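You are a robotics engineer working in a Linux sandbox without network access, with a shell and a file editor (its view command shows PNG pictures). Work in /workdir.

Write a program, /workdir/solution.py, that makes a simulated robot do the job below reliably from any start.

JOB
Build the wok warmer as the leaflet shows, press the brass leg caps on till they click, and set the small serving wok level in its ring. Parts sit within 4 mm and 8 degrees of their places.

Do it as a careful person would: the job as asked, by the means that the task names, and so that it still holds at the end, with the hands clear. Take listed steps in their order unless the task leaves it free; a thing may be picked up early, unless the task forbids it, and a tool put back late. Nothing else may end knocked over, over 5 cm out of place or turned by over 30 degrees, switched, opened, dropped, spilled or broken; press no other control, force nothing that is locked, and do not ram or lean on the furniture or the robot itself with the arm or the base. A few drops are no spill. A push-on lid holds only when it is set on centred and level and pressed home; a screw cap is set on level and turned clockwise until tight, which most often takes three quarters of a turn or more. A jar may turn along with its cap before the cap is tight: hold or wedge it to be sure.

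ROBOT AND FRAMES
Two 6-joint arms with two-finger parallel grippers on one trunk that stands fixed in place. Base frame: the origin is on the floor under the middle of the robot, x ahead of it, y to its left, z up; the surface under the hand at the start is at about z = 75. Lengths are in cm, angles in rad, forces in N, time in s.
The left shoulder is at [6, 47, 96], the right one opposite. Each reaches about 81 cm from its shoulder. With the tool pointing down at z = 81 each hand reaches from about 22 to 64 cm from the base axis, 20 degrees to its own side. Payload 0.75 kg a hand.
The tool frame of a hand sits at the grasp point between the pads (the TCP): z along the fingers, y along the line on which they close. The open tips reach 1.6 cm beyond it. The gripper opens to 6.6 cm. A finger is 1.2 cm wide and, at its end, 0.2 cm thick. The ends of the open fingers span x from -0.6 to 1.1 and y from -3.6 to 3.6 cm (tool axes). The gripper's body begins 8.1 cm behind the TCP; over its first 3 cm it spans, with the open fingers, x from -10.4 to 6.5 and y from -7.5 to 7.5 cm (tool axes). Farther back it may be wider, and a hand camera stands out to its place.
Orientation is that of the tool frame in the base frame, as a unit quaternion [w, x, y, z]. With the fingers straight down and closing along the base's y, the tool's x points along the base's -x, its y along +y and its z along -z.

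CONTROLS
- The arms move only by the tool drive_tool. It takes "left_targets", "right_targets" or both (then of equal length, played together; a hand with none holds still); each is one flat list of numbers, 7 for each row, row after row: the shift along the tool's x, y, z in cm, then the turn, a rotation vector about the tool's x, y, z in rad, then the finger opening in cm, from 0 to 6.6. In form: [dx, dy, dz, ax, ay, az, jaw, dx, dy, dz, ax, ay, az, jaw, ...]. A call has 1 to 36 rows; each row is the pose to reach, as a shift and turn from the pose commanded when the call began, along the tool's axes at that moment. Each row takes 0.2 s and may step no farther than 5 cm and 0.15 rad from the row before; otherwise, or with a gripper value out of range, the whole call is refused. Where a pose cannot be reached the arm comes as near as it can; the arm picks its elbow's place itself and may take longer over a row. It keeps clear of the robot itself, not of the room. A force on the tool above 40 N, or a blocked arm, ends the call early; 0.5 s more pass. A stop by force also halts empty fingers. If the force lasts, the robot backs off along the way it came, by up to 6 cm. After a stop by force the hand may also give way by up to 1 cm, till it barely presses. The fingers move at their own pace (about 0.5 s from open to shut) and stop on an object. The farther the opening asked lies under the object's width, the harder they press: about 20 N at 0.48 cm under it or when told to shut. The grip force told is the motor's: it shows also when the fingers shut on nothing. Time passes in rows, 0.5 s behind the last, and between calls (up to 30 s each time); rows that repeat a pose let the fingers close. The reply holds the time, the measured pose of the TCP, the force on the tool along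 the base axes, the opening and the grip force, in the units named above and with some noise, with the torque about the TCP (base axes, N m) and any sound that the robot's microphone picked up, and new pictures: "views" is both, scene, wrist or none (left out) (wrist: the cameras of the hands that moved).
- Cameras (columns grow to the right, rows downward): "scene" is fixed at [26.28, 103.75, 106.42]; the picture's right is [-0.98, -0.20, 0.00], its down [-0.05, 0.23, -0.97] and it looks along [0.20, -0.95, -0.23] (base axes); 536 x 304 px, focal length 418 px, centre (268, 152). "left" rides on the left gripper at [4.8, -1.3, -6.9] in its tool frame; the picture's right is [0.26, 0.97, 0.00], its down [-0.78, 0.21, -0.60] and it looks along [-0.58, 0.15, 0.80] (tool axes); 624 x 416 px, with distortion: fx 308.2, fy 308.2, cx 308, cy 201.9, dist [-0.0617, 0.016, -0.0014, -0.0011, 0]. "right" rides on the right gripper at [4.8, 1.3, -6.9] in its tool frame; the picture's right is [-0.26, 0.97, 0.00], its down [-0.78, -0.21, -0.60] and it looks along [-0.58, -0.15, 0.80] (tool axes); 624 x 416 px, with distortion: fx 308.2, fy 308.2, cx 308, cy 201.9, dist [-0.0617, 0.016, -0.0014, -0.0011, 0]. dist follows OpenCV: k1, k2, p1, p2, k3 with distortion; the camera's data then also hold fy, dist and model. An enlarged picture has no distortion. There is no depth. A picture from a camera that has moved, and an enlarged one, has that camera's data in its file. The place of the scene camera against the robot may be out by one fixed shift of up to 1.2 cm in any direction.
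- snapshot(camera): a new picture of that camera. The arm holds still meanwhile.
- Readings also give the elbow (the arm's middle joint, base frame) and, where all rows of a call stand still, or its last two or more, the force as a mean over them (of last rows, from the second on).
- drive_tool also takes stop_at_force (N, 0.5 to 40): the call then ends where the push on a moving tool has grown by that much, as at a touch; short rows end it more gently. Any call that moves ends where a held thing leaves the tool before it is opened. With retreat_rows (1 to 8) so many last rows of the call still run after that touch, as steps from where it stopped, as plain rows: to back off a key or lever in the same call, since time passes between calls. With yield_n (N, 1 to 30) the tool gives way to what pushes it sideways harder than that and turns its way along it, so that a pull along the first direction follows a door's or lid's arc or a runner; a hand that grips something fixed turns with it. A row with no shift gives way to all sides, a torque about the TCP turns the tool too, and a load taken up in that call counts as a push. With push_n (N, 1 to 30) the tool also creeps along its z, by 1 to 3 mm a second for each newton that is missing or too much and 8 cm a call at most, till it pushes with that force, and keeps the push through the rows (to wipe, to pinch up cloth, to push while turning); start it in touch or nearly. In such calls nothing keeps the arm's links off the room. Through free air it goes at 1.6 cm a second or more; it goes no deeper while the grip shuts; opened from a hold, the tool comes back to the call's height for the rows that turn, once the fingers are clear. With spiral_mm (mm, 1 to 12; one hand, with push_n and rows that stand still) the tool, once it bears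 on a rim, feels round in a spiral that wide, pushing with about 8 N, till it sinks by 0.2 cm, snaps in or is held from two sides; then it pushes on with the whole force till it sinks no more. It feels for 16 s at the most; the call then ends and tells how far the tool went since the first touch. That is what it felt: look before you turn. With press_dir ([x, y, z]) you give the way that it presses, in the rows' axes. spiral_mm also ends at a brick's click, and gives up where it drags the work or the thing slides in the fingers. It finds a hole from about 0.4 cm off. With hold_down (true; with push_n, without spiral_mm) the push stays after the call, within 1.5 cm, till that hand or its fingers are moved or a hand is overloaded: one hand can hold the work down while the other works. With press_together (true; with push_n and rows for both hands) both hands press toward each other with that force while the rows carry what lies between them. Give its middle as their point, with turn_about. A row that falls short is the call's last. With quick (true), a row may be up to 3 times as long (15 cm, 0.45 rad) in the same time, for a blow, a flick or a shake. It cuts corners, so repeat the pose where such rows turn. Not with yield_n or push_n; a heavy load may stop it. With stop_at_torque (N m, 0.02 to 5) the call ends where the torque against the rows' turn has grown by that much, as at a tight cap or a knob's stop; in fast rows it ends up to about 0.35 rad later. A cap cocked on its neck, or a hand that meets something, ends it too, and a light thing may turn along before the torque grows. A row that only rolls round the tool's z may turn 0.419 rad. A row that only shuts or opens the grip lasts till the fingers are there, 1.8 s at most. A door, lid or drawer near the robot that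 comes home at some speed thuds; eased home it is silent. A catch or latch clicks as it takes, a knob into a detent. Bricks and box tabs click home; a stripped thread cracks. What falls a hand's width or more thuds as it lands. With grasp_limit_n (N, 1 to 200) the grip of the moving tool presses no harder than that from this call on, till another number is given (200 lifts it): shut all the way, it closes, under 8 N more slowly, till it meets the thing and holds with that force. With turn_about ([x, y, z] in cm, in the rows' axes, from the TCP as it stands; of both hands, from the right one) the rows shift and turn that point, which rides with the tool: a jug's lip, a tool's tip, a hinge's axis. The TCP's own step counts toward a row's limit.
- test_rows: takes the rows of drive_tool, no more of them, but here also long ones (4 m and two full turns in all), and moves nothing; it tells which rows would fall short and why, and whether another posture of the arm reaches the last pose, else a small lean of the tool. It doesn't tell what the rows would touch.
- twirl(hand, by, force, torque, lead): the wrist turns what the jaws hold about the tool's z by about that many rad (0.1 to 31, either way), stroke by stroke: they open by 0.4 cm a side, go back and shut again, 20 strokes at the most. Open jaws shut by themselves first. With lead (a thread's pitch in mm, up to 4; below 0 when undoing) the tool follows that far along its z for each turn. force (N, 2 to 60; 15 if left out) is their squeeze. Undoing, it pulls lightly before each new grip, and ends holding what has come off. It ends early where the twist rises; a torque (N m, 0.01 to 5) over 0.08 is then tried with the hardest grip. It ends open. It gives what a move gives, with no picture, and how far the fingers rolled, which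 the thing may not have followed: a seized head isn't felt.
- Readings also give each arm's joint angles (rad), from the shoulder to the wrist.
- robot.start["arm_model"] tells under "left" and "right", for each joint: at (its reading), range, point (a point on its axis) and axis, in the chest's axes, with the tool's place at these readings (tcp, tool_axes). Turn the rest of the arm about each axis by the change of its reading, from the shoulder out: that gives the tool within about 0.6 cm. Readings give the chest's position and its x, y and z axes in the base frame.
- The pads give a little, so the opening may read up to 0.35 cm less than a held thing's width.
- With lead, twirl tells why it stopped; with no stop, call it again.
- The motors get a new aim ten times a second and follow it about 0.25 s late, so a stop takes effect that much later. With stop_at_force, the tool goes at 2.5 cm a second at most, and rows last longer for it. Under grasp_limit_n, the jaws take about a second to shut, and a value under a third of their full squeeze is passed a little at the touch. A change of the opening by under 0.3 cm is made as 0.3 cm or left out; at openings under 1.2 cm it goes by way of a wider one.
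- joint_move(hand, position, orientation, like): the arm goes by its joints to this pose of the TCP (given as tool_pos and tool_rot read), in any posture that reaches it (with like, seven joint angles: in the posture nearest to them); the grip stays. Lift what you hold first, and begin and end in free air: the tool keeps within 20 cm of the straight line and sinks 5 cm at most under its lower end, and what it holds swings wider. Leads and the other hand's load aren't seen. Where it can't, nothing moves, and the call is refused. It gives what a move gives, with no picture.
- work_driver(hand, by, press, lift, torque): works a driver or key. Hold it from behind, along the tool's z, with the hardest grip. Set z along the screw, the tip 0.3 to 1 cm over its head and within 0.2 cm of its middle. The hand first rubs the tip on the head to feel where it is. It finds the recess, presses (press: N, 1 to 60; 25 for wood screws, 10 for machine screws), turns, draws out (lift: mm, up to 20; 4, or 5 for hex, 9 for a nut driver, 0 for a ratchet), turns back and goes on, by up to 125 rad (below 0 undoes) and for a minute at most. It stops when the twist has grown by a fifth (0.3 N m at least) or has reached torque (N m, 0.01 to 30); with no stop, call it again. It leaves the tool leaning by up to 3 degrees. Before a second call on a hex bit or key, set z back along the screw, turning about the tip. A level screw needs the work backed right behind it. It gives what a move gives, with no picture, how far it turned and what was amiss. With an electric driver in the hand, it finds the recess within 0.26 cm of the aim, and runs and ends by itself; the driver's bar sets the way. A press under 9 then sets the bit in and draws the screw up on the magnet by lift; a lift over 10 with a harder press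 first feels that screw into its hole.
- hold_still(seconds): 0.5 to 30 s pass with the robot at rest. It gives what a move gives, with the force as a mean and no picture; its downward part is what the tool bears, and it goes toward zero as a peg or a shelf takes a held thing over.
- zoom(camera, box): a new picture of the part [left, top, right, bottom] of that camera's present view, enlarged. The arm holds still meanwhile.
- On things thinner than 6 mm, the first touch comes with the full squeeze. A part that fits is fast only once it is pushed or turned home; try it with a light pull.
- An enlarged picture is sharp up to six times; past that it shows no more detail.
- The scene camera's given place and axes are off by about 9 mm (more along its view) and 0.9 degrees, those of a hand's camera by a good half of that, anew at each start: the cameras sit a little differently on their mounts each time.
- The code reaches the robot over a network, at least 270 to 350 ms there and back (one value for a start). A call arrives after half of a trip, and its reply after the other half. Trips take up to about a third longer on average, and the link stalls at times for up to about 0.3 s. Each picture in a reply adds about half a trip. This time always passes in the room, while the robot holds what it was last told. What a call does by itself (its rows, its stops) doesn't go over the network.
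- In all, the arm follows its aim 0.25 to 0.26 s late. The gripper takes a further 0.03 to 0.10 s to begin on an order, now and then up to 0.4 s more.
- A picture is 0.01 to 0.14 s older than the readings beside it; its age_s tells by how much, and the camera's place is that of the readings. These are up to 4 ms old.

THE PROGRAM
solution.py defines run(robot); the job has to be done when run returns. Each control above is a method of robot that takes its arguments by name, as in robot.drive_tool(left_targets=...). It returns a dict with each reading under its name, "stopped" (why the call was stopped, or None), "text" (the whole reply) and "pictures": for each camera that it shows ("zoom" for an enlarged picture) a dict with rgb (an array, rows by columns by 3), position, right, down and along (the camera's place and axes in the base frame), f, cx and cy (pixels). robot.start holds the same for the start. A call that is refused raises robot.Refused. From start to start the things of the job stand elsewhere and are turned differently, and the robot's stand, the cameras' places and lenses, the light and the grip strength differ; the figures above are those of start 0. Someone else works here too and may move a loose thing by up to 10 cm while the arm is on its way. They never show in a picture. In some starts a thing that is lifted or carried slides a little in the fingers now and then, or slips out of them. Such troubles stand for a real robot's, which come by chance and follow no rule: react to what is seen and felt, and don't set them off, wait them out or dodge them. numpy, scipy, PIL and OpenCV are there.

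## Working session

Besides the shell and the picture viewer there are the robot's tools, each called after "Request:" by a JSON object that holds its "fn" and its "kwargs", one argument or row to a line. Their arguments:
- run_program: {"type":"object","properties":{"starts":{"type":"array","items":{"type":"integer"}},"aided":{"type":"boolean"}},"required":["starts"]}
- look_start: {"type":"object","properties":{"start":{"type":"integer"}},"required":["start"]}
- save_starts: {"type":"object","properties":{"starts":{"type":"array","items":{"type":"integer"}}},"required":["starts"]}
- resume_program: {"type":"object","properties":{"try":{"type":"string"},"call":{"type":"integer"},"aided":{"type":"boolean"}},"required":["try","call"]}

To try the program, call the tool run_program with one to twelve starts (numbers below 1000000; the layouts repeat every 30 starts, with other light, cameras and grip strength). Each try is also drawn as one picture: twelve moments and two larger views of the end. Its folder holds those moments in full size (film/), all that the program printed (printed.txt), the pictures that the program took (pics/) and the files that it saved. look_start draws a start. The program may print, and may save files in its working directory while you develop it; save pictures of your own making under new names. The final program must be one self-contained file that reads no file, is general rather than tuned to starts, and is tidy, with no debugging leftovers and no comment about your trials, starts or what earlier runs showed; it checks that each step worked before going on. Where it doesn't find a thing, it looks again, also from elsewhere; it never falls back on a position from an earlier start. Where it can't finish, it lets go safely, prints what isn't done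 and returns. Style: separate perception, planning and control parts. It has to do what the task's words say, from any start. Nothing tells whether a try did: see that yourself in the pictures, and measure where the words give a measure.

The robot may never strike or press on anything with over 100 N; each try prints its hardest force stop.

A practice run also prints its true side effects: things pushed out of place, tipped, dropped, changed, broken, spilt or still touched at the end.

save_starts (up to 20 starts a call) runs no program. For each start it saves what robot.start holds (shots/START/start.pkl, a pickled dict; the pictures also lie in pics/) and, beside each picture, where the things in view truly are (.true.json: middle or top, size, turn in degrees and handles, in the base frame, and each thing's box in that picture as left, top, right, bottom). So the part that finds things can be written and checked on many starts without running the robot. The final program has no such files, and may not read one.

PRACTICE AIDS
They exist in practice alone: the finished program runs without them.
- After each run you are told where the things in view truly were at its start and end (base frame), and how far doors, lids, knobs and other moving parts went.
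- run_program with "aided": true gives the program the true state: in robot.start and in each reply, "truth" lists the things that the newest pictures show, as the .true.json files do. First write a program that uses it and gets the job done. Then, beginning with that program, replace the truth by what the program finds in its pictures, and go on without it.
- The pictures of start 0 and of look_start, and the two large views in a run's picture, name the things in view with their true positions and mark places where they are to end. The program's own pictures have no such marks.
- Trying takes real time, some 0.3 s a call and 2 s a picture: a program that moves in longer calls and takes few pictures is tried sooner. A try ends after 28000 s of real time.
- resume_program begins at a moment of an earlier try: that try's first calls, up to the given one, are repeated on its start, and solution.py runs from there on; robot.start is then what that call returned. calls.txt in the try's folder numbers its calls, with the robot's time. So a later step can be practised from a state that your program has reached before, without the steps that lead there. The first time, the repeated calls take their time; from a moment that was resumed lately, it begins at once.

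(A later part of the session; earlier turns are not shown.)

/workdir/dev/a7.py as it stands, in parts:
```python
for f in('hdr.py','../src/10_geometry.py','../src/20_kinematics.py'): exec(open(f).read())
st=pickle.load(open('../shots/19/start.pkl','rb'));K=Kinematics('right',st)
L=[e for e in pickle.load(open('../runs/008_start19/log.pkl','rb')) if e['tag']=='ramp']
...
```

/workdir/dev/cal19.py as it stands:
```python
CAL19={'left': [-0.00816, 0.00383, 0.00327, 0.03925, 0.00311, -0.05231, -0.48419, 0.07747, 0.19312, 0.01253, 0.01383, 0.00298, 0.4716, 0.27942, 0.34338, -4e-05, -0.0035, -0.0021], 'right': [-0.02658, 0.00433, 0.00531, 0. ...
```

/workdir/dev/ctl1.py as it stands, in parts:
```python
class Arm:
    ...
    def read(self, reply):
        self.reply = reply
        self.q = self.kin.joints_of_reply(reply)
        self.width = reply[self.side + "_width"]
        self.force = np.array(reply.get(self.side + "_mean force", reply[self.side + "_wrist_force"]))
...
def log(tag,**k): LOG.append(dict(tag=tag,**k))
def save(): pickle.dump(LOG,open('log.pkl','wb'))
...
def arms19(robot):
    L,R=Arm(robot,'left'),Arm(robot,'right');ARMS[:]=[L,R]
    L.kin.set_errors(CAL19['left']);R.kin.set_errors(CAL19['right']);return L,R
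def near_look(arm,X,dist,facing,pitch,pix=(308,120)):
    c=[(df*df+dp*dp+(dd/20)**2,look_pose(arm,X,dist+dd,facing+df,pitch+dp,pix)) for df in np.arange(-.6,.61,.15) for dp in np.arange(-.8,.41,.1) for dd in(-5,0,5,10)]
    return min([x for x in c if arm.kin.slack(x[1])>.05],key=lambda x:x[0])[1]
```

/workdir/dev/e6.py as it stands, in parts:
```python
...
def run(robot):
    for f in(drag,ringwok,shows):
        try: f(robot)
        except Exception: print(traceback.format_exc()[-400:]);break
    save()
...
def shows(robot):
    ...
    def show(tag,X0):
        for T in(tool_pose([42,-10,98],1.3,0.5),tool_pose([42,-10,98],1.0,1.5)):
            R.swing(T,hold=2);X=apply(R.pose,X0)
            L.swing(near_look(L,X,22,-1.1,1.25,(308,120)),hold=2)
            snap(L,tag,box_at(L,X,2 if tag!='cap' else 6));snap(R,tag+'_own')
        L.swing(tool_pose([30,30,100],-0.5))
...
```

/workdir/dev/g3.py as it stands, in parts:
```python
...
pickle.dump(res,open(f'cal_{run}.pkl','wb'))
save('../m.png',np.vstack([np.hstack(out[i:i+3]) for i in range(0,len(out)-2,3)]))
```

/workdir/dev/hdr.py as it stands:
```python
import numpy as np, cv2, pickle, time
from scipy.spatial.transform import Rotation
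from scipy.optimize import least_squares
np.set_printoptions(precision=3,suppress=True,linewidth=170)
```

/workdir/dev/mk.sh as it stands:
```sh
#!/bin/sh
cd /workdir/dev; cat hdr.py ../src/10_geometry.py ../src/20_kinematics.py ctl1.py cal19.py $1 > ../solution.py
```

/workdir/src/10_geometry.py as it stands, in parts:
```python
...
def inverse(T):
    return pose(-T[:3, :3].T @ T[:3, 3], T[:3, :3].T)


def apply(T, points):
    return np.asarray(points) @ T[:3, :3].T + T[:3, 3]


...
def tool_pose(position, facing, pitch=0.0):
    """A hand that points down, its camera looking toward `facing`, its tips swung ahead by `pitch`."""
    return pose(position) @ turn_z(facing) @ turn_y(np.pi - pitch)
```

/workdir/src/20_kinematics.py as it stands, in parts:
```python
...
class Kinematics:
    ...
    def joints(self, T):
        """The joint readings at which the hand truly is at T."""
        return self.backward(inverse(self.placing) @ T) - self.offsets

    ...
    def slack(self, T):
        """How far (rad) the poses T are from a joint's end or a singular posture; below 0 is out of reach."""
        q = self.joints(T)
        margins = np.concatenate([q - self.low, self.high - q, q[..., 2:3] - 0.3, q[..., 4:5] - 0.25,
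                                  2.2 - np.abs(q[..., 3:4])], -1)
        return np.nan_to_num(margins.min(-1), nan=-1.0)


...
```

View /workdir/m.png

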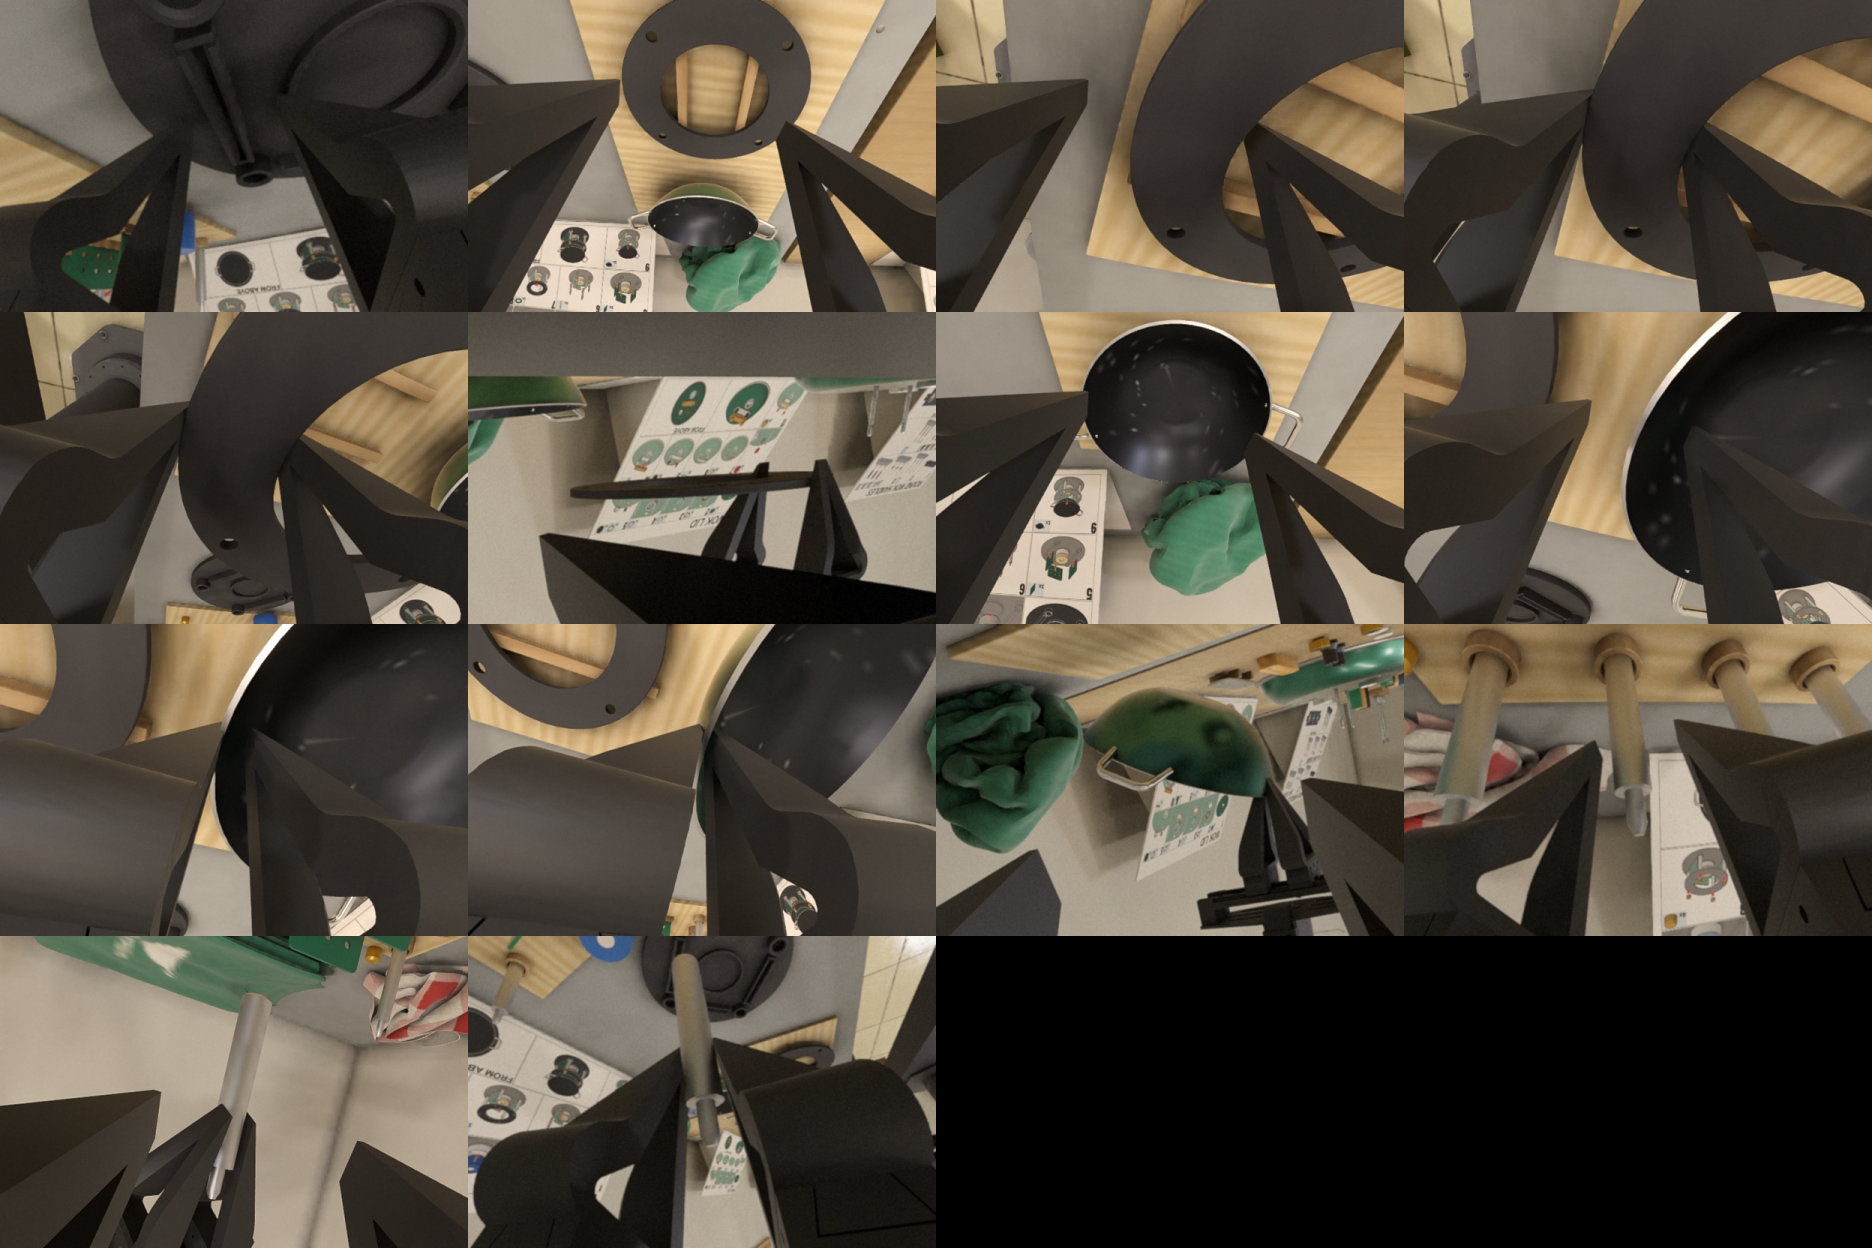

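```bash
cd /workdir && cat > dev/layouts.py <<'EOF'
import json,numpy as np,pickle
def things(s):
    seen={}
    for c in ['scene','left','right']:
        for t in json.load(open(f'/workdir/shots/{s}/pics/000_{c}.true.json'))['things']: seen[(t['name'],tuple(t['centre']))]=t
    return list(seen.values())
if __name__=='__main__':
  for s in range(30):
    T=things(s);g=lambda n:[t for t in T if t['name'].endswith(n)]
    b=g('base')[0];c=np.array(b['centre'][:2]);R=lambda p:np.hypot(p[0]-6,p[1]+47);L=lambda p:np.hypot(p[0]-6,p[1]-47)
    legs=[t['centre'] for t in g('warmer leg')]
    print(s,c,b['yaw'],'R%.0f L%.0f'%(R(c),L(c)),'legs y %.0f..%.0f R%.0f'%(min(l[1] for l in legs),max(l[1] for l in legs),max(map(R,legs))),len(legs),'caps R',[int(R(t['centre'])) for t in g('cap')],'ring',[t['centre'][:2] for t in g('ring')],'wok',[t['centre'][:2] for t in g('serving wok')])
EOF
python3 dev/layouts.py
```

```text
0 [43.5 17. ] 16.0 R74 L48 legs y -20..-2 R71 4 caps R [45, 50, 43] ring [[36.5, 43.5]] wok [[57.0, 44.0]]
1 [47.2  6.4] -88.0 R67 L58 legs y -30..-12 R65 4 caps R [49, 46] ring [[38.7, 33.0]] wok [[59.2, 33.4]]
2 [46.7 11.8] -175.0 R72 L54 legs y -26..-8 R68 4 caps R [44, 55, 43] ring [[39.5, 37.9]] wok [[60.0, 37.3]]
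3 [47.1  6.2] -92.0 R67 L58 legs y -30..-18 R64 3 caps R [50] ring [[36.8, 33.5]] wok [[57.3, 34.4]]
4 [46.9  7.3] -98.0 R68 L57 legs y -30..-12 R69 4 caps R [50, 54, 39] ring [[37.6, 33.8]] wok [[58.1, 34.5]]
5 [54.2 -1.6] -84.0 R66 L68 legs y -40..-22 R64 4 caps R [49, 32, 55] ring [[38.3, 24.0]] wok [[58.8, 24.0]]
6 [41.4  6.9] -20.0 R64 L53 legs y -30..-12 R65 4 caps R [62, 48] ring [[36.7, 34.1]] wok [[57.2, 33.8]]
7 [48.2  6.6] 1.0 R68 L58 legs y -30..-12 R65 4 caps R [41, 43, 45] ring [[37.6, 32.2]] wok [[58.1, 31.3]]
8 [57.9  2.3] -104.0 R72 L68 legs y -36..-18 R62 4 caps R [41, 43, 57] ring [[36.8, 28.9]] wok [[57.3, 29.4]]
9 [46.   6.1] -100.0 R66 L57 legs y -30..-12 R65 4 caps R [53, 58, 33] ring [[38.2, 33.8]] wok [[58.9, 32.3]]
10 [55.9  2.5] -12.0 R70 L67 legs y -36..-18 R60 4 caps R [55, 25, 26] ring [[36.8, 29.5]] wok [[57.3, 28.9]]
11 [51.1  2.4] 172.0 R67 L63 legs y -36..-18 R62 4 caps R [36, 63, 22] ring [[39.6, 29.3]] wok [[60.1, 28.8]]
12 [43.7  7.6] -97.0 R66 L55 legs y -31..-13 R64 4 caps R [57, 37, 50] ring [[40.0, 33.0]] wok [[60.5, 33.9]]
13 [53.2  8.4] -92.0 R73 L61 legs y -30..-12 R65 4 caps R [54, 44, 53] ring [[37.5, 33.2]] wok [[58.0, 33.8]]
14 [54.2  3.3] -99.0 R70 L65 legs y -36..-18 R65 4 caps R [38, 50, 39] ring [[43.3, 29.0]] wok [[63.8, 29.0]]
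15 [53.9 -4. ] -178.0 R64 L70 legs y -40..-22 R60 4 caps R [25, 59, 42] ring [[37.2, 21.2]] wok [[57.7, 22.6]]
16 [46.6  8.2] 171.0 R69 L56 legs y -31..-13 R66 4 caps R [49, 34, 33] ring [[38.3, 34.0]] wok [[58.8, 34.0]]
17 [40.5  7.4] -175.0 R64 L53 legs y -31..-13 R64 4 caps R [42, 43, 49] ring [[39.3, 34.7]] wok [[59.7, 33.4]]
18 [53.  14.5] -5.0 R77 L57 legs y -26..-8 R72 4 caps R [58, 45, 57] ring [[43.3, 39.0]] wok [[63.8, 39.0]]
19 [38.8  7.3] -95.0 R63 L51 legs y -29..-11 R67 4 caps R [44, 48, 50, 59] ring [[39.3, 35.2]] wok [[59.7, 33.6]]
20 [39.1  7.2] 89.0 R64 L52 legs y -30..-12 R65 4 caps R [48, 51, 48] ring [[38.2, 31.9]] wok [[58.6, 32.8]]
21 [43.2  6.8] 100.0 R65 L55 legs y -30..-12 R65 4 caps R [49, 49, 37] ring [[39.5, 34.7]] wok [[60.0, 33.8]]
22 [54.3 17.3] -113.0 R80 L57 legs y -20..-2 R71 4 caps R [53, 44, 42] ring [[38.3, 44.0]] wok [[58.8, 44.0]]
23 [59.9  4.1] 2.0 R74 L69 legs y -30..-12 R65 4 caps R [46, 62] ring [[37.6, 31.9]] wok [[58.0, 34.4]]
24 [54.8 11.6] -11.0 R76 L60 legs y -24..-6 R69 4 caps R [51, 52, 29] ring [[37.5, 39.1]] wok [[58.0, 39.2]]
25 [42.1  7. ] 71.0 R65 L54 legs y -30..-12 R65 4 caps R [52, 70, 37] ring [[38.3, 34.0]] wok [[58.8, 34.0]]
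26 [55.3  6.8] -84.0 R73 L64 legs y -30..-12 R65 4 caps R [45, 56, 67] ring [[37.1, 32.7]] wok [[57.6, 33.9]]
27 [56.1  6.7] 0.0 R73 L64 legs y -30..-12 R65 4 caps R [62, 62, 55] ring [[38.1, 34.1]] wok [[58.5, 31.8]]
28 [50.6 -0.9] -90.0 R64 L65 legs y -40..-22 R65 4 caps R [32, 27, 37] ring [[44.7, 24.6]] wok [[65.2, 23.6]]
29 [56.2  1.5] -170.0 R70 L68 legs y -36..-18 R62 4 caps R [30, 53, 47] ring [[39.2, 29.0]] wok [[59.7, 28.9]]
```

```bash
cd /workdir/dev && python3 - <<'EOF'
for f in('hdr.py','../src/10_geometry.py','../src/20_kinematics.py','ctl1.py','cal19.py'): exec(open(f).read())
class Rb: start=pickle.load(open('../shots/19/start.pkl','rb'))
L,R=arms19(Rb)
for T in(tool_pose([42,-10,98],1.3,0.5),tool_pose([50,-4,96],1.0,1.3),tool_pose([52,-4,96],1.0,1.2)):
    print(R.kin.joints(T),R.kin.slack(T));X=apply(T,[0,0,2]);V=near_look(L,X,22,-1.1,1.25);print(V[:3,3],V[:3,2],L.kin.joints(V))
s=open('e6.py').read()
s=s.replace('(drag,ringwok,shows)','(shows,)').replace('tool_pose([42,-10,98],1.0,1.5)','tool_pose([52,-4,96],1.0,1.2)')
open('e6.py','w').write(s)
EOF
./mk.sh e6.py
```

```text
[ 0.727  0.293  1.53   0.285  0.902 -0.786] 0.651622347470426
[37.248  3.937 98.913] [ 0.288 -0.866 -0.408] [ 0.813  0.196  1.989  1.888  0.429 -2.097]
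[ 0.706  0.487  1.745  2.376  0.468 -2.617] -0.17627472879269845
[44.144  9.74  98.133] [ 0.414 -0.813 -0.408] [ 0.635  0.216  1.991  1.898  0.458 -2.127]
[ 0.683  0.509  1.628  2.008  0.347 -2.258] 0.09655401882906994
[46.021  9.863 96.54 ] [ 0.43  -0.846 -0.315] [ 0.594  0.311  1.989  2.134  0.598 -2.388]
```

Request:
{"fn": "run_program", "kwargs": {
  "starts": [19],
  "aided": true
}}

```text
start 19: the program ran to its end; ended at 278 s after 140 calls; force stops 0; side effects: none; picture: runs/013_start19/film.png
truly, at the start (base frame, cm): iron warmer base middle [38.8, 7.3, 76.1], turned -95.0 degrees; burner holder middle [31.4, -24.9, 77.0], turned 168.0 degrees; blue fuel cell middle [50.8, -8.8, 77.6], turned 95.0 degrees; brass flame collar middle [44.4, -30.5, 76.5], turned -86.0 degrees; green wind plate middle [53.9, -13.8, 78.7], turned 4.0 degrees; green wind plate middle [54.8, -27.8, 78.7], turned 4.0 degrees; warmer leg middle [62.7, -11.3, 80.6], turned -86.0 degrees; warmer leg middle [63.1, -17.2, 80.6], turned -86.0 degrees; warmer leg middle [63.5, -23.2, 80.6], turned -86.0 degrees; warmer leg middle [63.9, -29.2, 80.6], turned -86.0 degrees; black wok ring middle [39.3, 35.2, 77.4], turned -94.0 degrees; small serving wok middle [59.7, 33.6, 79.0], turned -94.0 degrees; brass leg cap middle [35.3, -13.0, 76.6], turned -86.0 degrees; brass leg cap middle [43.3, -16.5, 76.6], turned -55.0 degrees; brass leg cap middle [50.4, -23.9, 76.6], turned 41.0 degrees; brass leg cap middle [63.9, -33.4, 76.6], turned 93.0 degrees
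truly, at the end (base frame, cm): iron warmer base middle [38.8, 7.3, 76.1], turned -95.0 degrees; burner holder middle [31.5, -24.9, 77.1], turned 169.0 degrees; blue fuel cell middle [50.8, -8.8, 77.6], turned 95.0 degrees; brass flame collar middle [44.6, -30.4, 76.5], turned -85.0 degrees; green wind plate middle [53.9, -13.8, 78.7], turned 4.0 degrees; green wind plate middle [54.4, -20.8, 78.7], turned 4.0 degrees; green wind plate middle [54.8, -27.8, 78.7], turned 4.0 degrees; warmer leg middle [62.7, -11.2, 80.6], turned -86.0 degrees; warmer leg middle [63.1, -17.2, 80.6], turned -86.0 degrees; warmer leg middle [63.5, -23.2, 80.6], turned -86.0 degrees; warmer leg middle [63.9, -29.2, 80.6], turned -86.0 degrees; black wok ring middle [39.3, 35.2, 77.4], turned -94.0 degrees; small serving wok middle [59.7, 33.6, 79.0], turned -94.0 degrees; brass leg cap middle [35.3, -13.1, 76.6], turned -85.0 degrees; brass leg cap middle [43.3, -16.5, 76.6], turned -55.0 degrees; brass leg cap middle [50.4, -23.9, 76.6], turned 41.0 degrees
warmer leg ([63.5, -23.2, 80.6], -86.0, 0)
settle [[-0.12, 0.25, 0.03], [0.1, -0.04, 0.1], [0.01, -0.08, -0.3]] [-0.3   0.18 -0.01] [ 2.1 13.   7.   3.   3.   3. ]
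settle [[-0.07, 0.14, -0.03], [-0.07, 0.0, -0.13]] [-0.28  0.13  0.15] [ 2.1 13.   7.   1.5  3.   2.8]
leg 1.27 32.7
settle [[0.01, 0.35, 0.82], [0.1, -0.03, 0.01], [-0.04, -0.02, -0.23], [-0.08, -0.0, -0.15]] [-0.24  0.15  0.01] [ 1.9 13.   7.   1.5  2.8  2.1]
back [-0.029  0.022  0.343 -0.    -0.005 -0.003] [-0.4  0.1  1.2]
plate ([54.3, -20.8, 78.7], 4.0, 0)
settle [[-0.1, 0.18, 0.05], [0.0, 0.09, 0.01]] [ 0.01 -0.01  0.45] [ 1.7 14.2  7.   2.6  3.5  3.4]
settle [[-0.11, 0.03, 0.04]] [ 0.29 -0.03 -0.22] [ 1.7 15.2  7.   2.6  3.5  3.1]
plate 0.18 33.3
settle [[-0.02, 0.04, 0.83], [0.02, -0.06, 0.05]] [-0.06 -0.21 -0.07] [ 1.7 15.7  5.9  2.6  2.8  3.1]
back [ 0.265  0.025  0.691  0.004 -0.009 -0.003] [-3.4 -1.7 11. ]
cap ([35.3, -13.0, 76.6], -86.0, 0)
settle [[0.1, -0.12, 0.04], [-0.02, -0.11, -0.23], [-0.02, 0.09, 0.36]] [-0.03 -0.44  0.01] [ 1.5 14.5  5.8  1.7  2.3  1.5]
settle [[-0.26, -0.22, -0.24], [0.33, 0.23, 0.11]] [ 0.33 -0.6   0.14] [ 1.5 14.2  4.1  1.5  3.4  1.5]
cap 1.48 32.8
settle [[0.16, 0.21, 0.82], [-0.03, -0.02, -0.07]] [ 0.24 -0.03  0.07] [ 1.5 14.2  4.1  1.5  4.2  1.5]
back [-0.064 -0.072  0.15   0.002 -0.    -0.004] [1.8 0.1 1.9]
collar ([44.4, -30.5, 76.5], -86.0, 0)
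settle [[-0.0, -0.03, -0.02]] [-0.19  0.    0.2 ] [ 1.5 14.2  4.1  1.5  4.2  1.5]
settle [[-0.05, 0.04, 0.01]] [ 0.15 -0.33  0.19] [ 1.5 14.2  4.1  1.5  4.2  1.5]
collar 5.61 32.6
settle [[-0.2, -0.0, 0.77], [-0.3, -0.05, -0.27], [0.07, 0.02, 0.23], [0.11, -0.0, -0.05]] [-0.04 -0.39 -0.3 ] [ 1.5 13.5  4.   1.5  2.6  1.5]
back [ 0.027  0.039 -0.025  0.     0.002  0.005] [-3.4 -1.   6.3]
holder ([31.4, -24.9, 77.0], 168.0, 17)
settle [[0.0, -0.03, -0.3], [0.12, 0.04, 0.15], [-0.02, -0.09, -0.24]] [-0.08  0.05  0.  ] [ 1.5 11.8  4.   1.5  2.6  2.6]
settle [[0.01, 0.12, 0.1], [-0.0, 0.02, -0.01]] [-0.   -0.24  0.47] [ 1.5 11.8  4.5  1.5  3.2  2.3]
holder 5.68 33.0
settle [[-0.22, -0.24, 0.49], [0.03, 0.02, 0.05]] [ 0.12  0.38 -0.01] [ 1.5 11.7  4.   1.5  1.9  1.5]
back [ 0.223  0.091  0.085  0.004 -0.009 -0.005] [2.1 1.5 2.3]
```

```bash
cd /workdir && cat > dev/sheet.py <<'EOF'
import pickle,cv2,numpy as np,sys,glob,re
d=glob.glob('/workdir/runs/%s*'%sys.argv[1])[0];pat=sys.argv[2];cols=int(sys.argv[3]);sc=float(sys.argv[4])
L=pickle.load(open(d+'/log.pkl','rb'));ims=[]
for i,e in enumerate(L):
    if 'pic' in e and re.search(pat,'%d:%s'%(i,e['tag'])):
        im=cv2.resize(e['pic']['rgb'],(int(624*sc),int(416*sc)),interpolation=cv2.INTER_AREA);cv2.putText(im,'%d:%s'%(i,e['tag']),(4,14),0,.5,(255,255,0),1);ims.append(im)
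while len(ims)%cols: ims.append(ims[0]*0)
cv2.imwrite('/workdir/m.png',np.vstack([np.hstack(ims[i:i+cols]) for i in range(0,len(ims),cols)])[...,::-1])
EOF
python3 dev/sheet.py 013 ':(leg|plate|cap|collar|holder)$|cap_own|plate_own' 4 0.75
```

```text
(no output)
```

View /workdir/m.png

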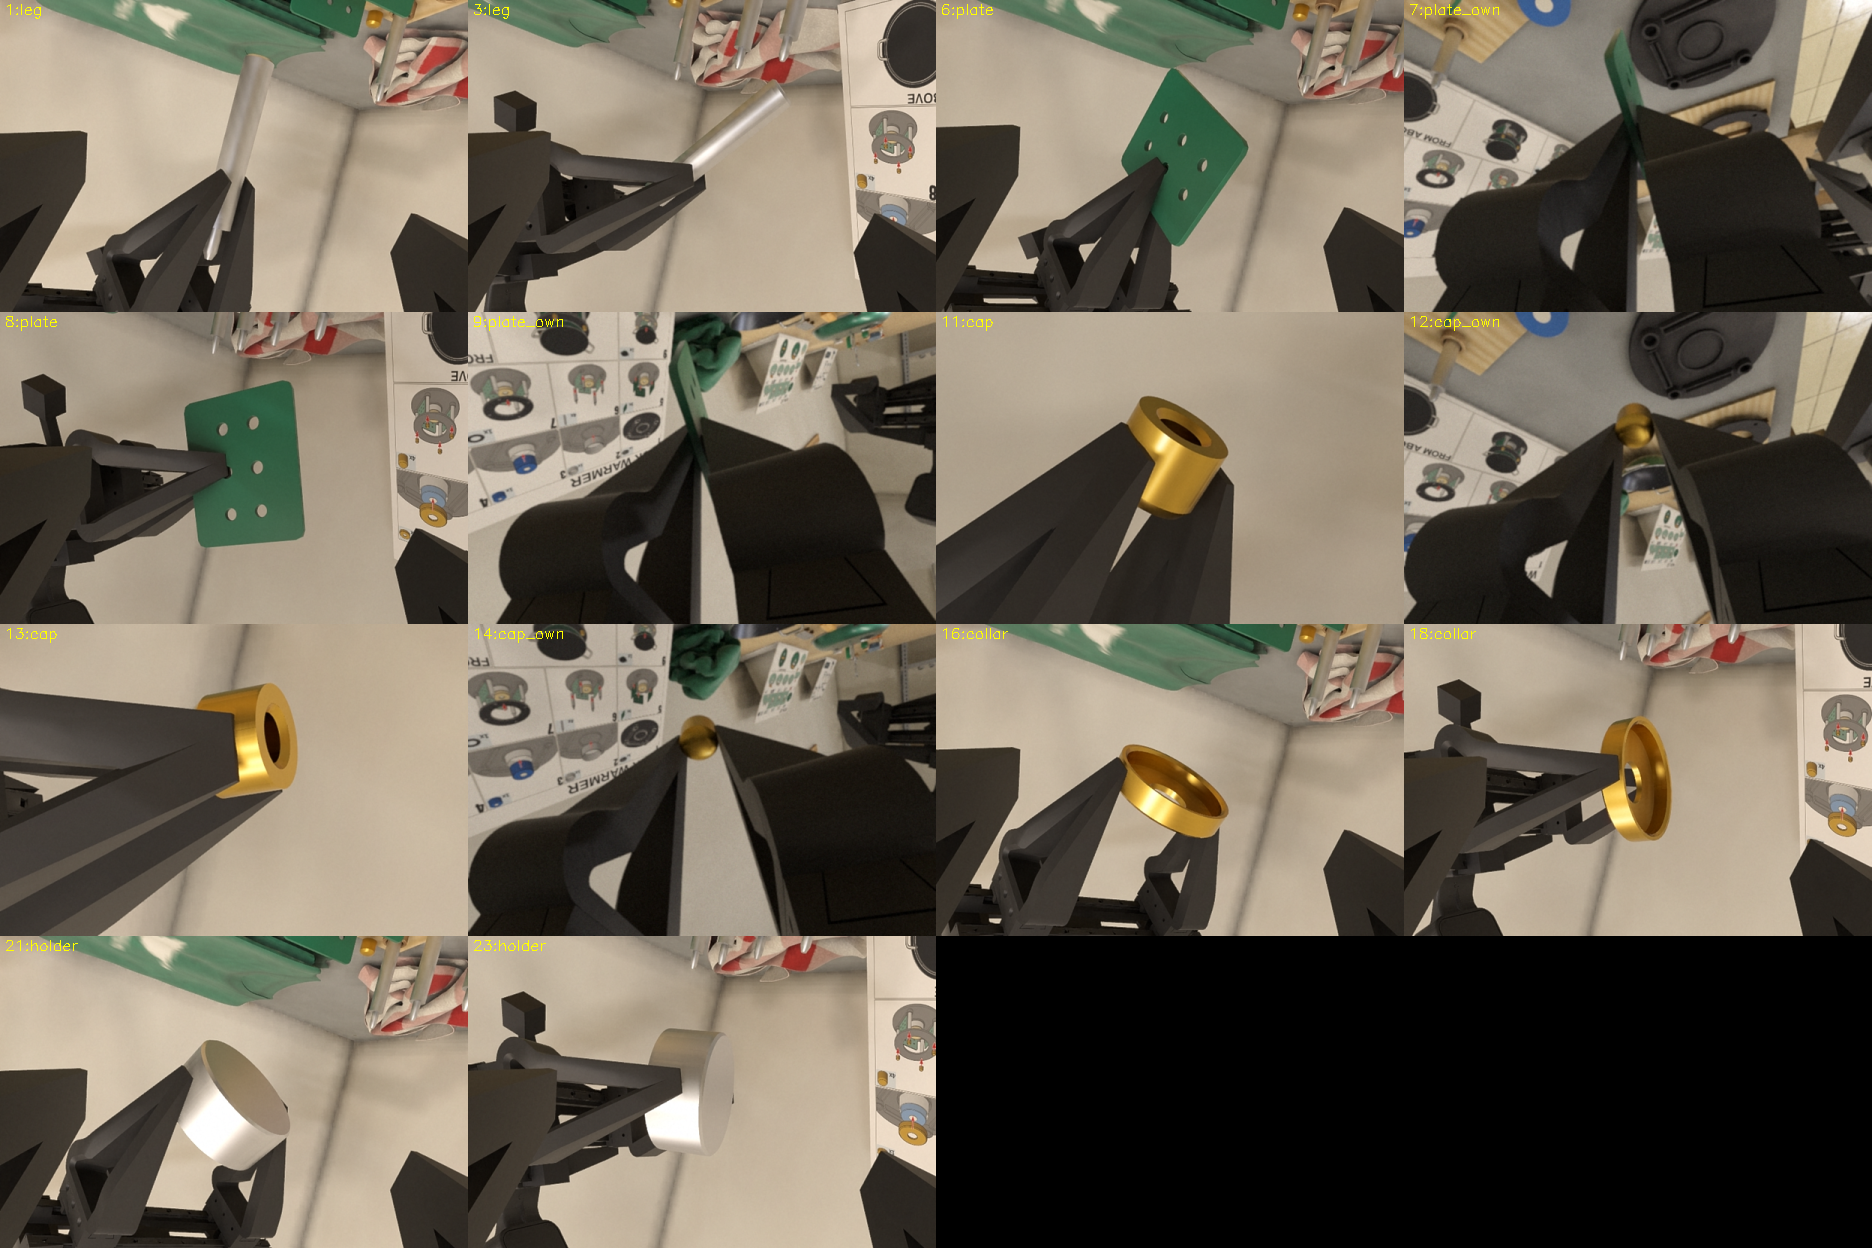

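```bash
cd /workdir/dev && cat > carve.py <<'EOF'
for f in('hdr.py','../src/10_geometry.py','../src/20_kinematics.py'): exec(open(f).read())
def proj(pic,T,X):
    Y=apply(inverse(T),X);z=Y[...,2];x=Y[...,0]/z;y=Y[...,1]/z
    k1,k2,p1,p2,k3=pic.get('dist',[0]*5);r2=x*x+y*y;k=1+r2*(k1+r2*k2)
    uv=np.stack([x*k+2*p1*x*y+p2*(r2+2*x*x),y*k+p1*(r2+2*y*y)+2*p2*x*y],-1)*pic['f']+[pic['cx'],pic['cy']]-.5
    return uv,(z>.5)&(r2<2.5)
E=[e for r in('007','008','012','013') for e in pickle.load(open(f'../runs/{r}_start19/log.pkl','rb')) if 'pic' in e and 'tools' in e]
def free(X,finger):
    cnt=np.zeros(len(X))
    for e in E:
        g=cv2.GaussianBlur(e['pic']['rgb'].max(2),(0,0),.7);bright=g>100
        for side,T in e['tools'].items():
            if side==e['side']: T=e['T']@inverse(e['mount'])
            elif np.linalg.norm(T[:3,3]-e['T'][:3,3])>40: continue
            for s in((1,-1) if finger else(1,)):
                P=X*[1,s,1]+[0,s*e['widths'][side]/2*finger,0]
                uv,ok=proj(e['pic'],e['T'],apply(T,P));u=np.round(uv).astype(int)
                ok&=(u[:,0]>=0)&(u[:,0]<624)&(u[:,1]>=0)&(u[:,1]<416)
                cnt[ok]+=bright[u[ok,1],u[ok,0]]
    return cnt
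if __name__=='__main__':
    xs,ys,zs=np.arange(-5,7,.1),np.arange(-1,5,.1),np.arange(-9,2.1,.2)
    G=np.stack(np.meshgrid(xs,ys,zs,indexing='ij'),-1);c=free(G.reshape(-1,3),1).reshape(G.shape[:3]);np.save('carve.npy',c)
    V=c<2
    for k in range(len(zs)-1,-1,-2):
        i,j=np.nonzero(V[:,:,k])
        if len(i): print('z %.1f x %.1f..%.1f y %.1f..%.1f'%(zs[k],xs[i].min(),xs[i].max(),ys[j].min(),ys[j].max()))
    ims=[cv2.putText(cv2.resize(np.pad(255-np.clip(c[:,:,k]*50,0,220),1).astype(np.uint8),None,fx=3,fy=3,interpolation=0),'%.1f'%zs[k],(5,15),0,.5,255) for k in range(len(zs)-4,-1,-3)][:18]
    cv2.imwrite('../m.png',np.vstack([np.hstack(ims[:9]),np.hstack(ims[9:18])]))
EOF
time python3 carve.py
```

```text
Traceback (most recent call last):
  File "/workdir/dev/carve.py", line 7, in <module>
    E=[e for r in('007','008','012','013') for e in pickle.load(open(f'../runs/{r}_start19/log.pkl','rb')) if 'pic' in e and 'tools' in e]
                                                                ~~~~^^^^^^^^^^^^^^^^^^^^^^^^^^^^^^^^^^^^^
FileNotFoundError: [Errno 2] No such file or directory: '../runs/007_start19/log.pkl'

real	0m0.809s
user	0m0.704s
sys	0m0.111s
```

View /workdir/m.png

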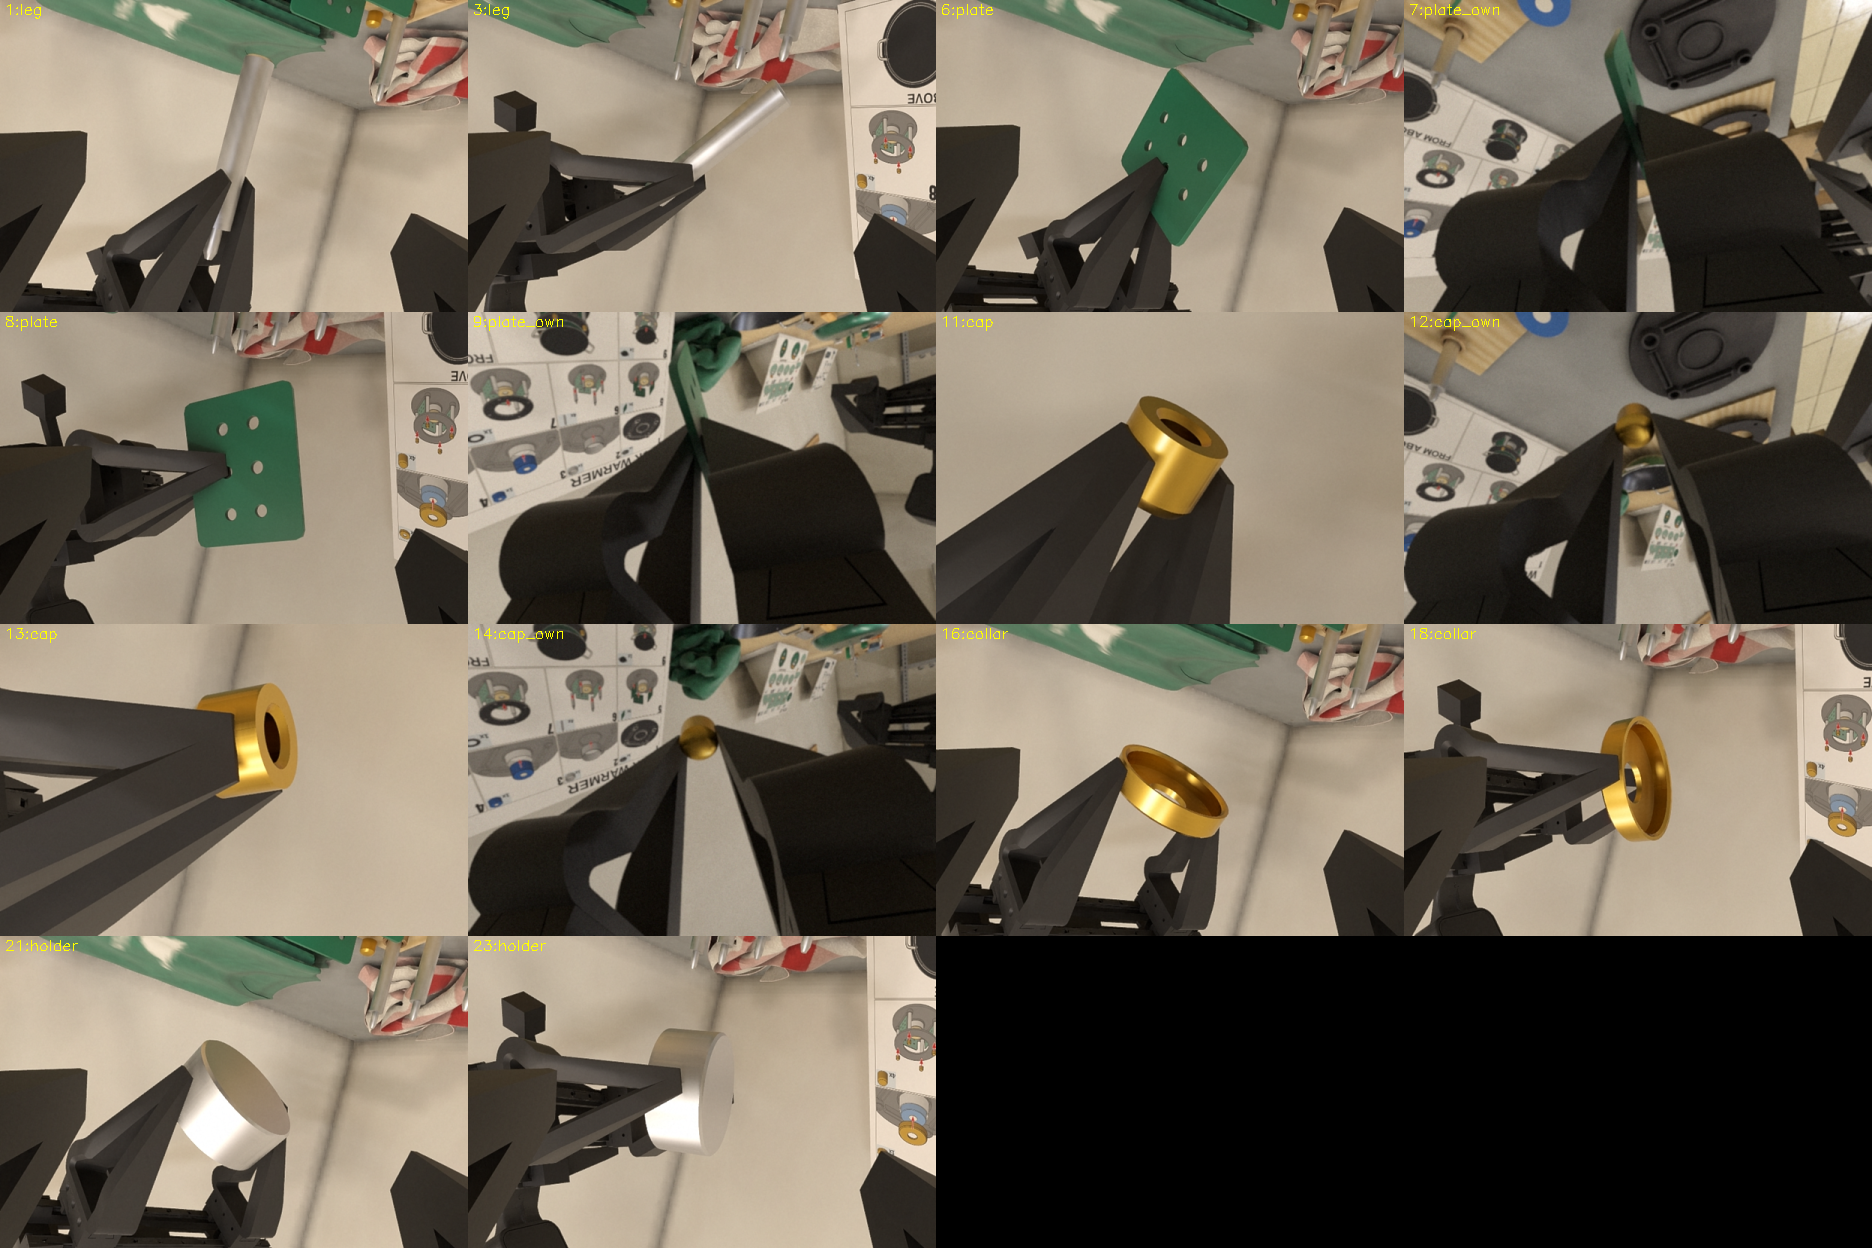

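```bash
cd /workdir/dev && sed -i "s/('007','008','012','013')/('008','012','013')/; s/bright=g>100/bright=(g>100)\&(e['pic']['rgb'].min(2)>0.55*g)/" carve.py && time python3 carve.py
```

```text
Traceback (most recent call last):
  File "/workdir/dev/carve.py", line 23, in <module>
    G=np.stack(np.meshgrid(xs,ys,zs,indexing='ij'),-1);c=free(G.reshape(-1,3),1).reshape(G.shape[:3]);np.save('carve.npy',c)
                                                         ~~~~^^^^^^^^^^^^^^^^^^^
  File "/workdir/dev/carve.py", line 19, in free
    cnt[ok]+=bright[u[ok,1],u[ok,0]]
             ~~~~~~^^^^^^^^^^^^^^^^^
IndexError: index 414 is out of bounds for axis 0 with size 414

real	0m0.796s
user	0m0.809s
sys	0m0.240s
```

```bash
cd /workdir/dev && sed -i "s/(u\[:,0\]<624)/(u[:,0]<g.shape[1])/; s/(u\[:,1\]<416)/(u[:,1]<g.shape[0])/" carve.py && time python3 carve.py
```

```text
z -0.4 x -0.9..-0.6 y 0.5..0.9
z -0.8 x -1.1..-0.4 y 0.4..1.1
z -1.2 x -1.1..-0.4 y 0.4..1.3
z -1.6 x -0.8..-0.3 y 0.4..1.5
z -2.0 x -1.2..1.5 y 0.4..1.5
z -2.4 x -1.8..1.5 y 0.4..1.8
z -2.8 x -1.9..1.8 y 0.5..2.1
z -3.2 x -2.1..1.9 y 0.5..2.3
z -3.6 x -2.3..2.0 y 0.5..2.4
z -4.0 x -2.5..2.1 y 0.6..2.6
z -4.4 x -2.6..2.3 y 0.6..2.6
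z -4.8 x -2.6..2.7 y 0.7..2.6
z -5.2 x -2.6..2.8 y 0.8..2.6
z -5.6 x -2.5..2.7 y 0.7..3.0
z -6.0 x -2.4..2.2 y 0.5..3.0
z -6.4 x -2.2..2.1 y 0.4..2.9
z -6.8 x -2.1..2.1 y 0.4..2.9
z -7.2 x -2.2..2.1 y 0.5..3.2
z -7.6 x -2.9..2.3 y -1.0..4.4
z -8.0 x -3.0..2.3 y -1.0..4.4
z -8.4 x -3.1..2.3 y -1.0..4.5
z -8.8 x -3.0..2.3 y -1.0..4.3/workdir/dev/carve.py:17: RuntimeWarning: invalid value encountered in cast
  uv,ok=proj(e['pic'],e['T'],apply(T,P));u=np.round(uv).astype(int)

real	0m6.240s
user	0m11.587s
sys	0m0.405s
```

```bash
cd /workdir/dev && cat > rect8.py <<'EOF'
from carve import *
ims=[]
for e in [e for e in E if e['tag']=='hand']:
    T=e['tools']['right'];eye=apply(inverse(T),e['T'][:3,3]);print(eye)
    a=np.arange(-12,12,.05);z=np.arange(-22,3,.05)
    if abs(eye[0])>abs(eye[1]): X=np.stack(np.broadcast_arrays(0,a[None],z[:,None]),-1)
    else: X=np.stack(np.broadcast_arrays(a[None],np.sign(eye[1])*3.5,z[:,None]),-1)
    uv,ok=proj(e['pic'],e['T'],apply(T,X));im=cv2.remap(e['pic']['rgb'],*uv.astype(np.float32).transpose(2,0,1),cv2.INTER_CUBIC)
    im=(255*(im/255.)**.55).astype(np.uint8)
    for k in range(0,480,40): im[::3,k]=(255,0,0) if k!=240 else (0,0,255)
    for k in range(0,500,40): im[k,::3]=(255,0,0) if k!=440 else (0,0,255)
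    ims.append(im)
cv2.imwrite('../m.png',np.hstack(ims)[...,::-1])
EOF
python3 rect8.py
```

```text
[10.156 27.606 -9.957]
[-28.216  10.94   -9.663]
[-14.297 -26.245  -8.749]
[ 28.119 -10.662  -9.462]
```

View /workdir/m.png

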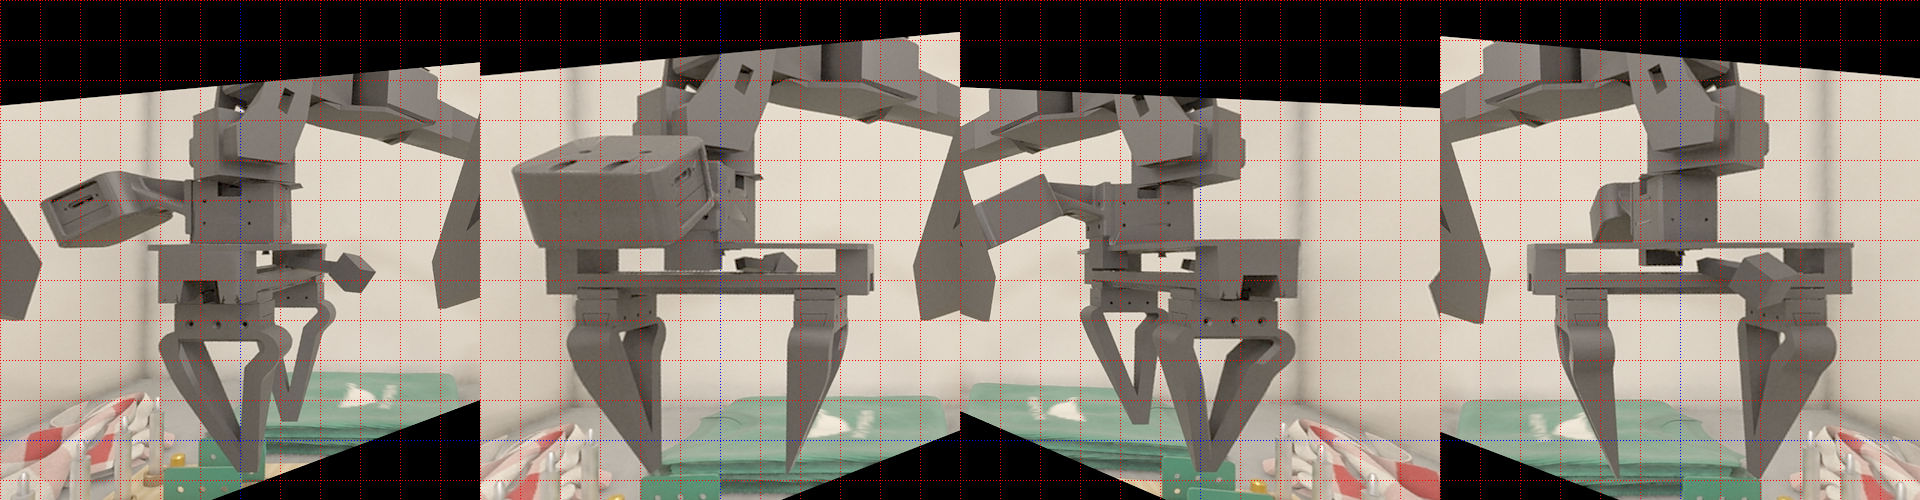

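```bash
cd /workdir/dev && cat > rect8.py <<'EOF'
from carve import *
ims=[]
for e in [e for e in E if e['tag']=='tips']:
    T=e['tools']['right'];eye=apply(inverse(T),e['T'][:3,3]);print(eye)
    a=np.arange(-3,3,.0125);z=np.arange(-5,2,.0125)
    if abs(eye[0])>abs(eye[1]): X=np.stack(np.broadcast_arrays(0.4,a[None]+np.sign(eye[1])*4,z[:,None]),-1)
    else: X=np.stack(np.broadcast_arrays(a[None],np.sign(eye[1])*3.4,z[:,None]),-1)
    uv,ok=proj(e['pic'],e['T'],apply(T,X));im=cv2.remap(e['pic']['rgb'],*uv.astype(np.float32).transpose(2,0,1),cv2.INTER_CUBIC)
    im=(255*(im/255.)**.55).astype(np.uint8)
    for k in range(0,480,80): im[::3,k]=(255,0,0) if k!=240 else (0,0,255)
    for k in range(0,560,80): im[k,::3]=(255,0,0) if k!=400 else (0,0,255)
    ims.append(im)
cv2.imwrite('../m.png',np.hstack(ims)[...,::-1])
EOF
python3 rect8.py
```

```text
[10.156 27.607 -9.957]
[-28.216  10.94   -9.663]
[-14.309 -26.253  -8.749]
[ 28.119 -10.663  -9.472]
```

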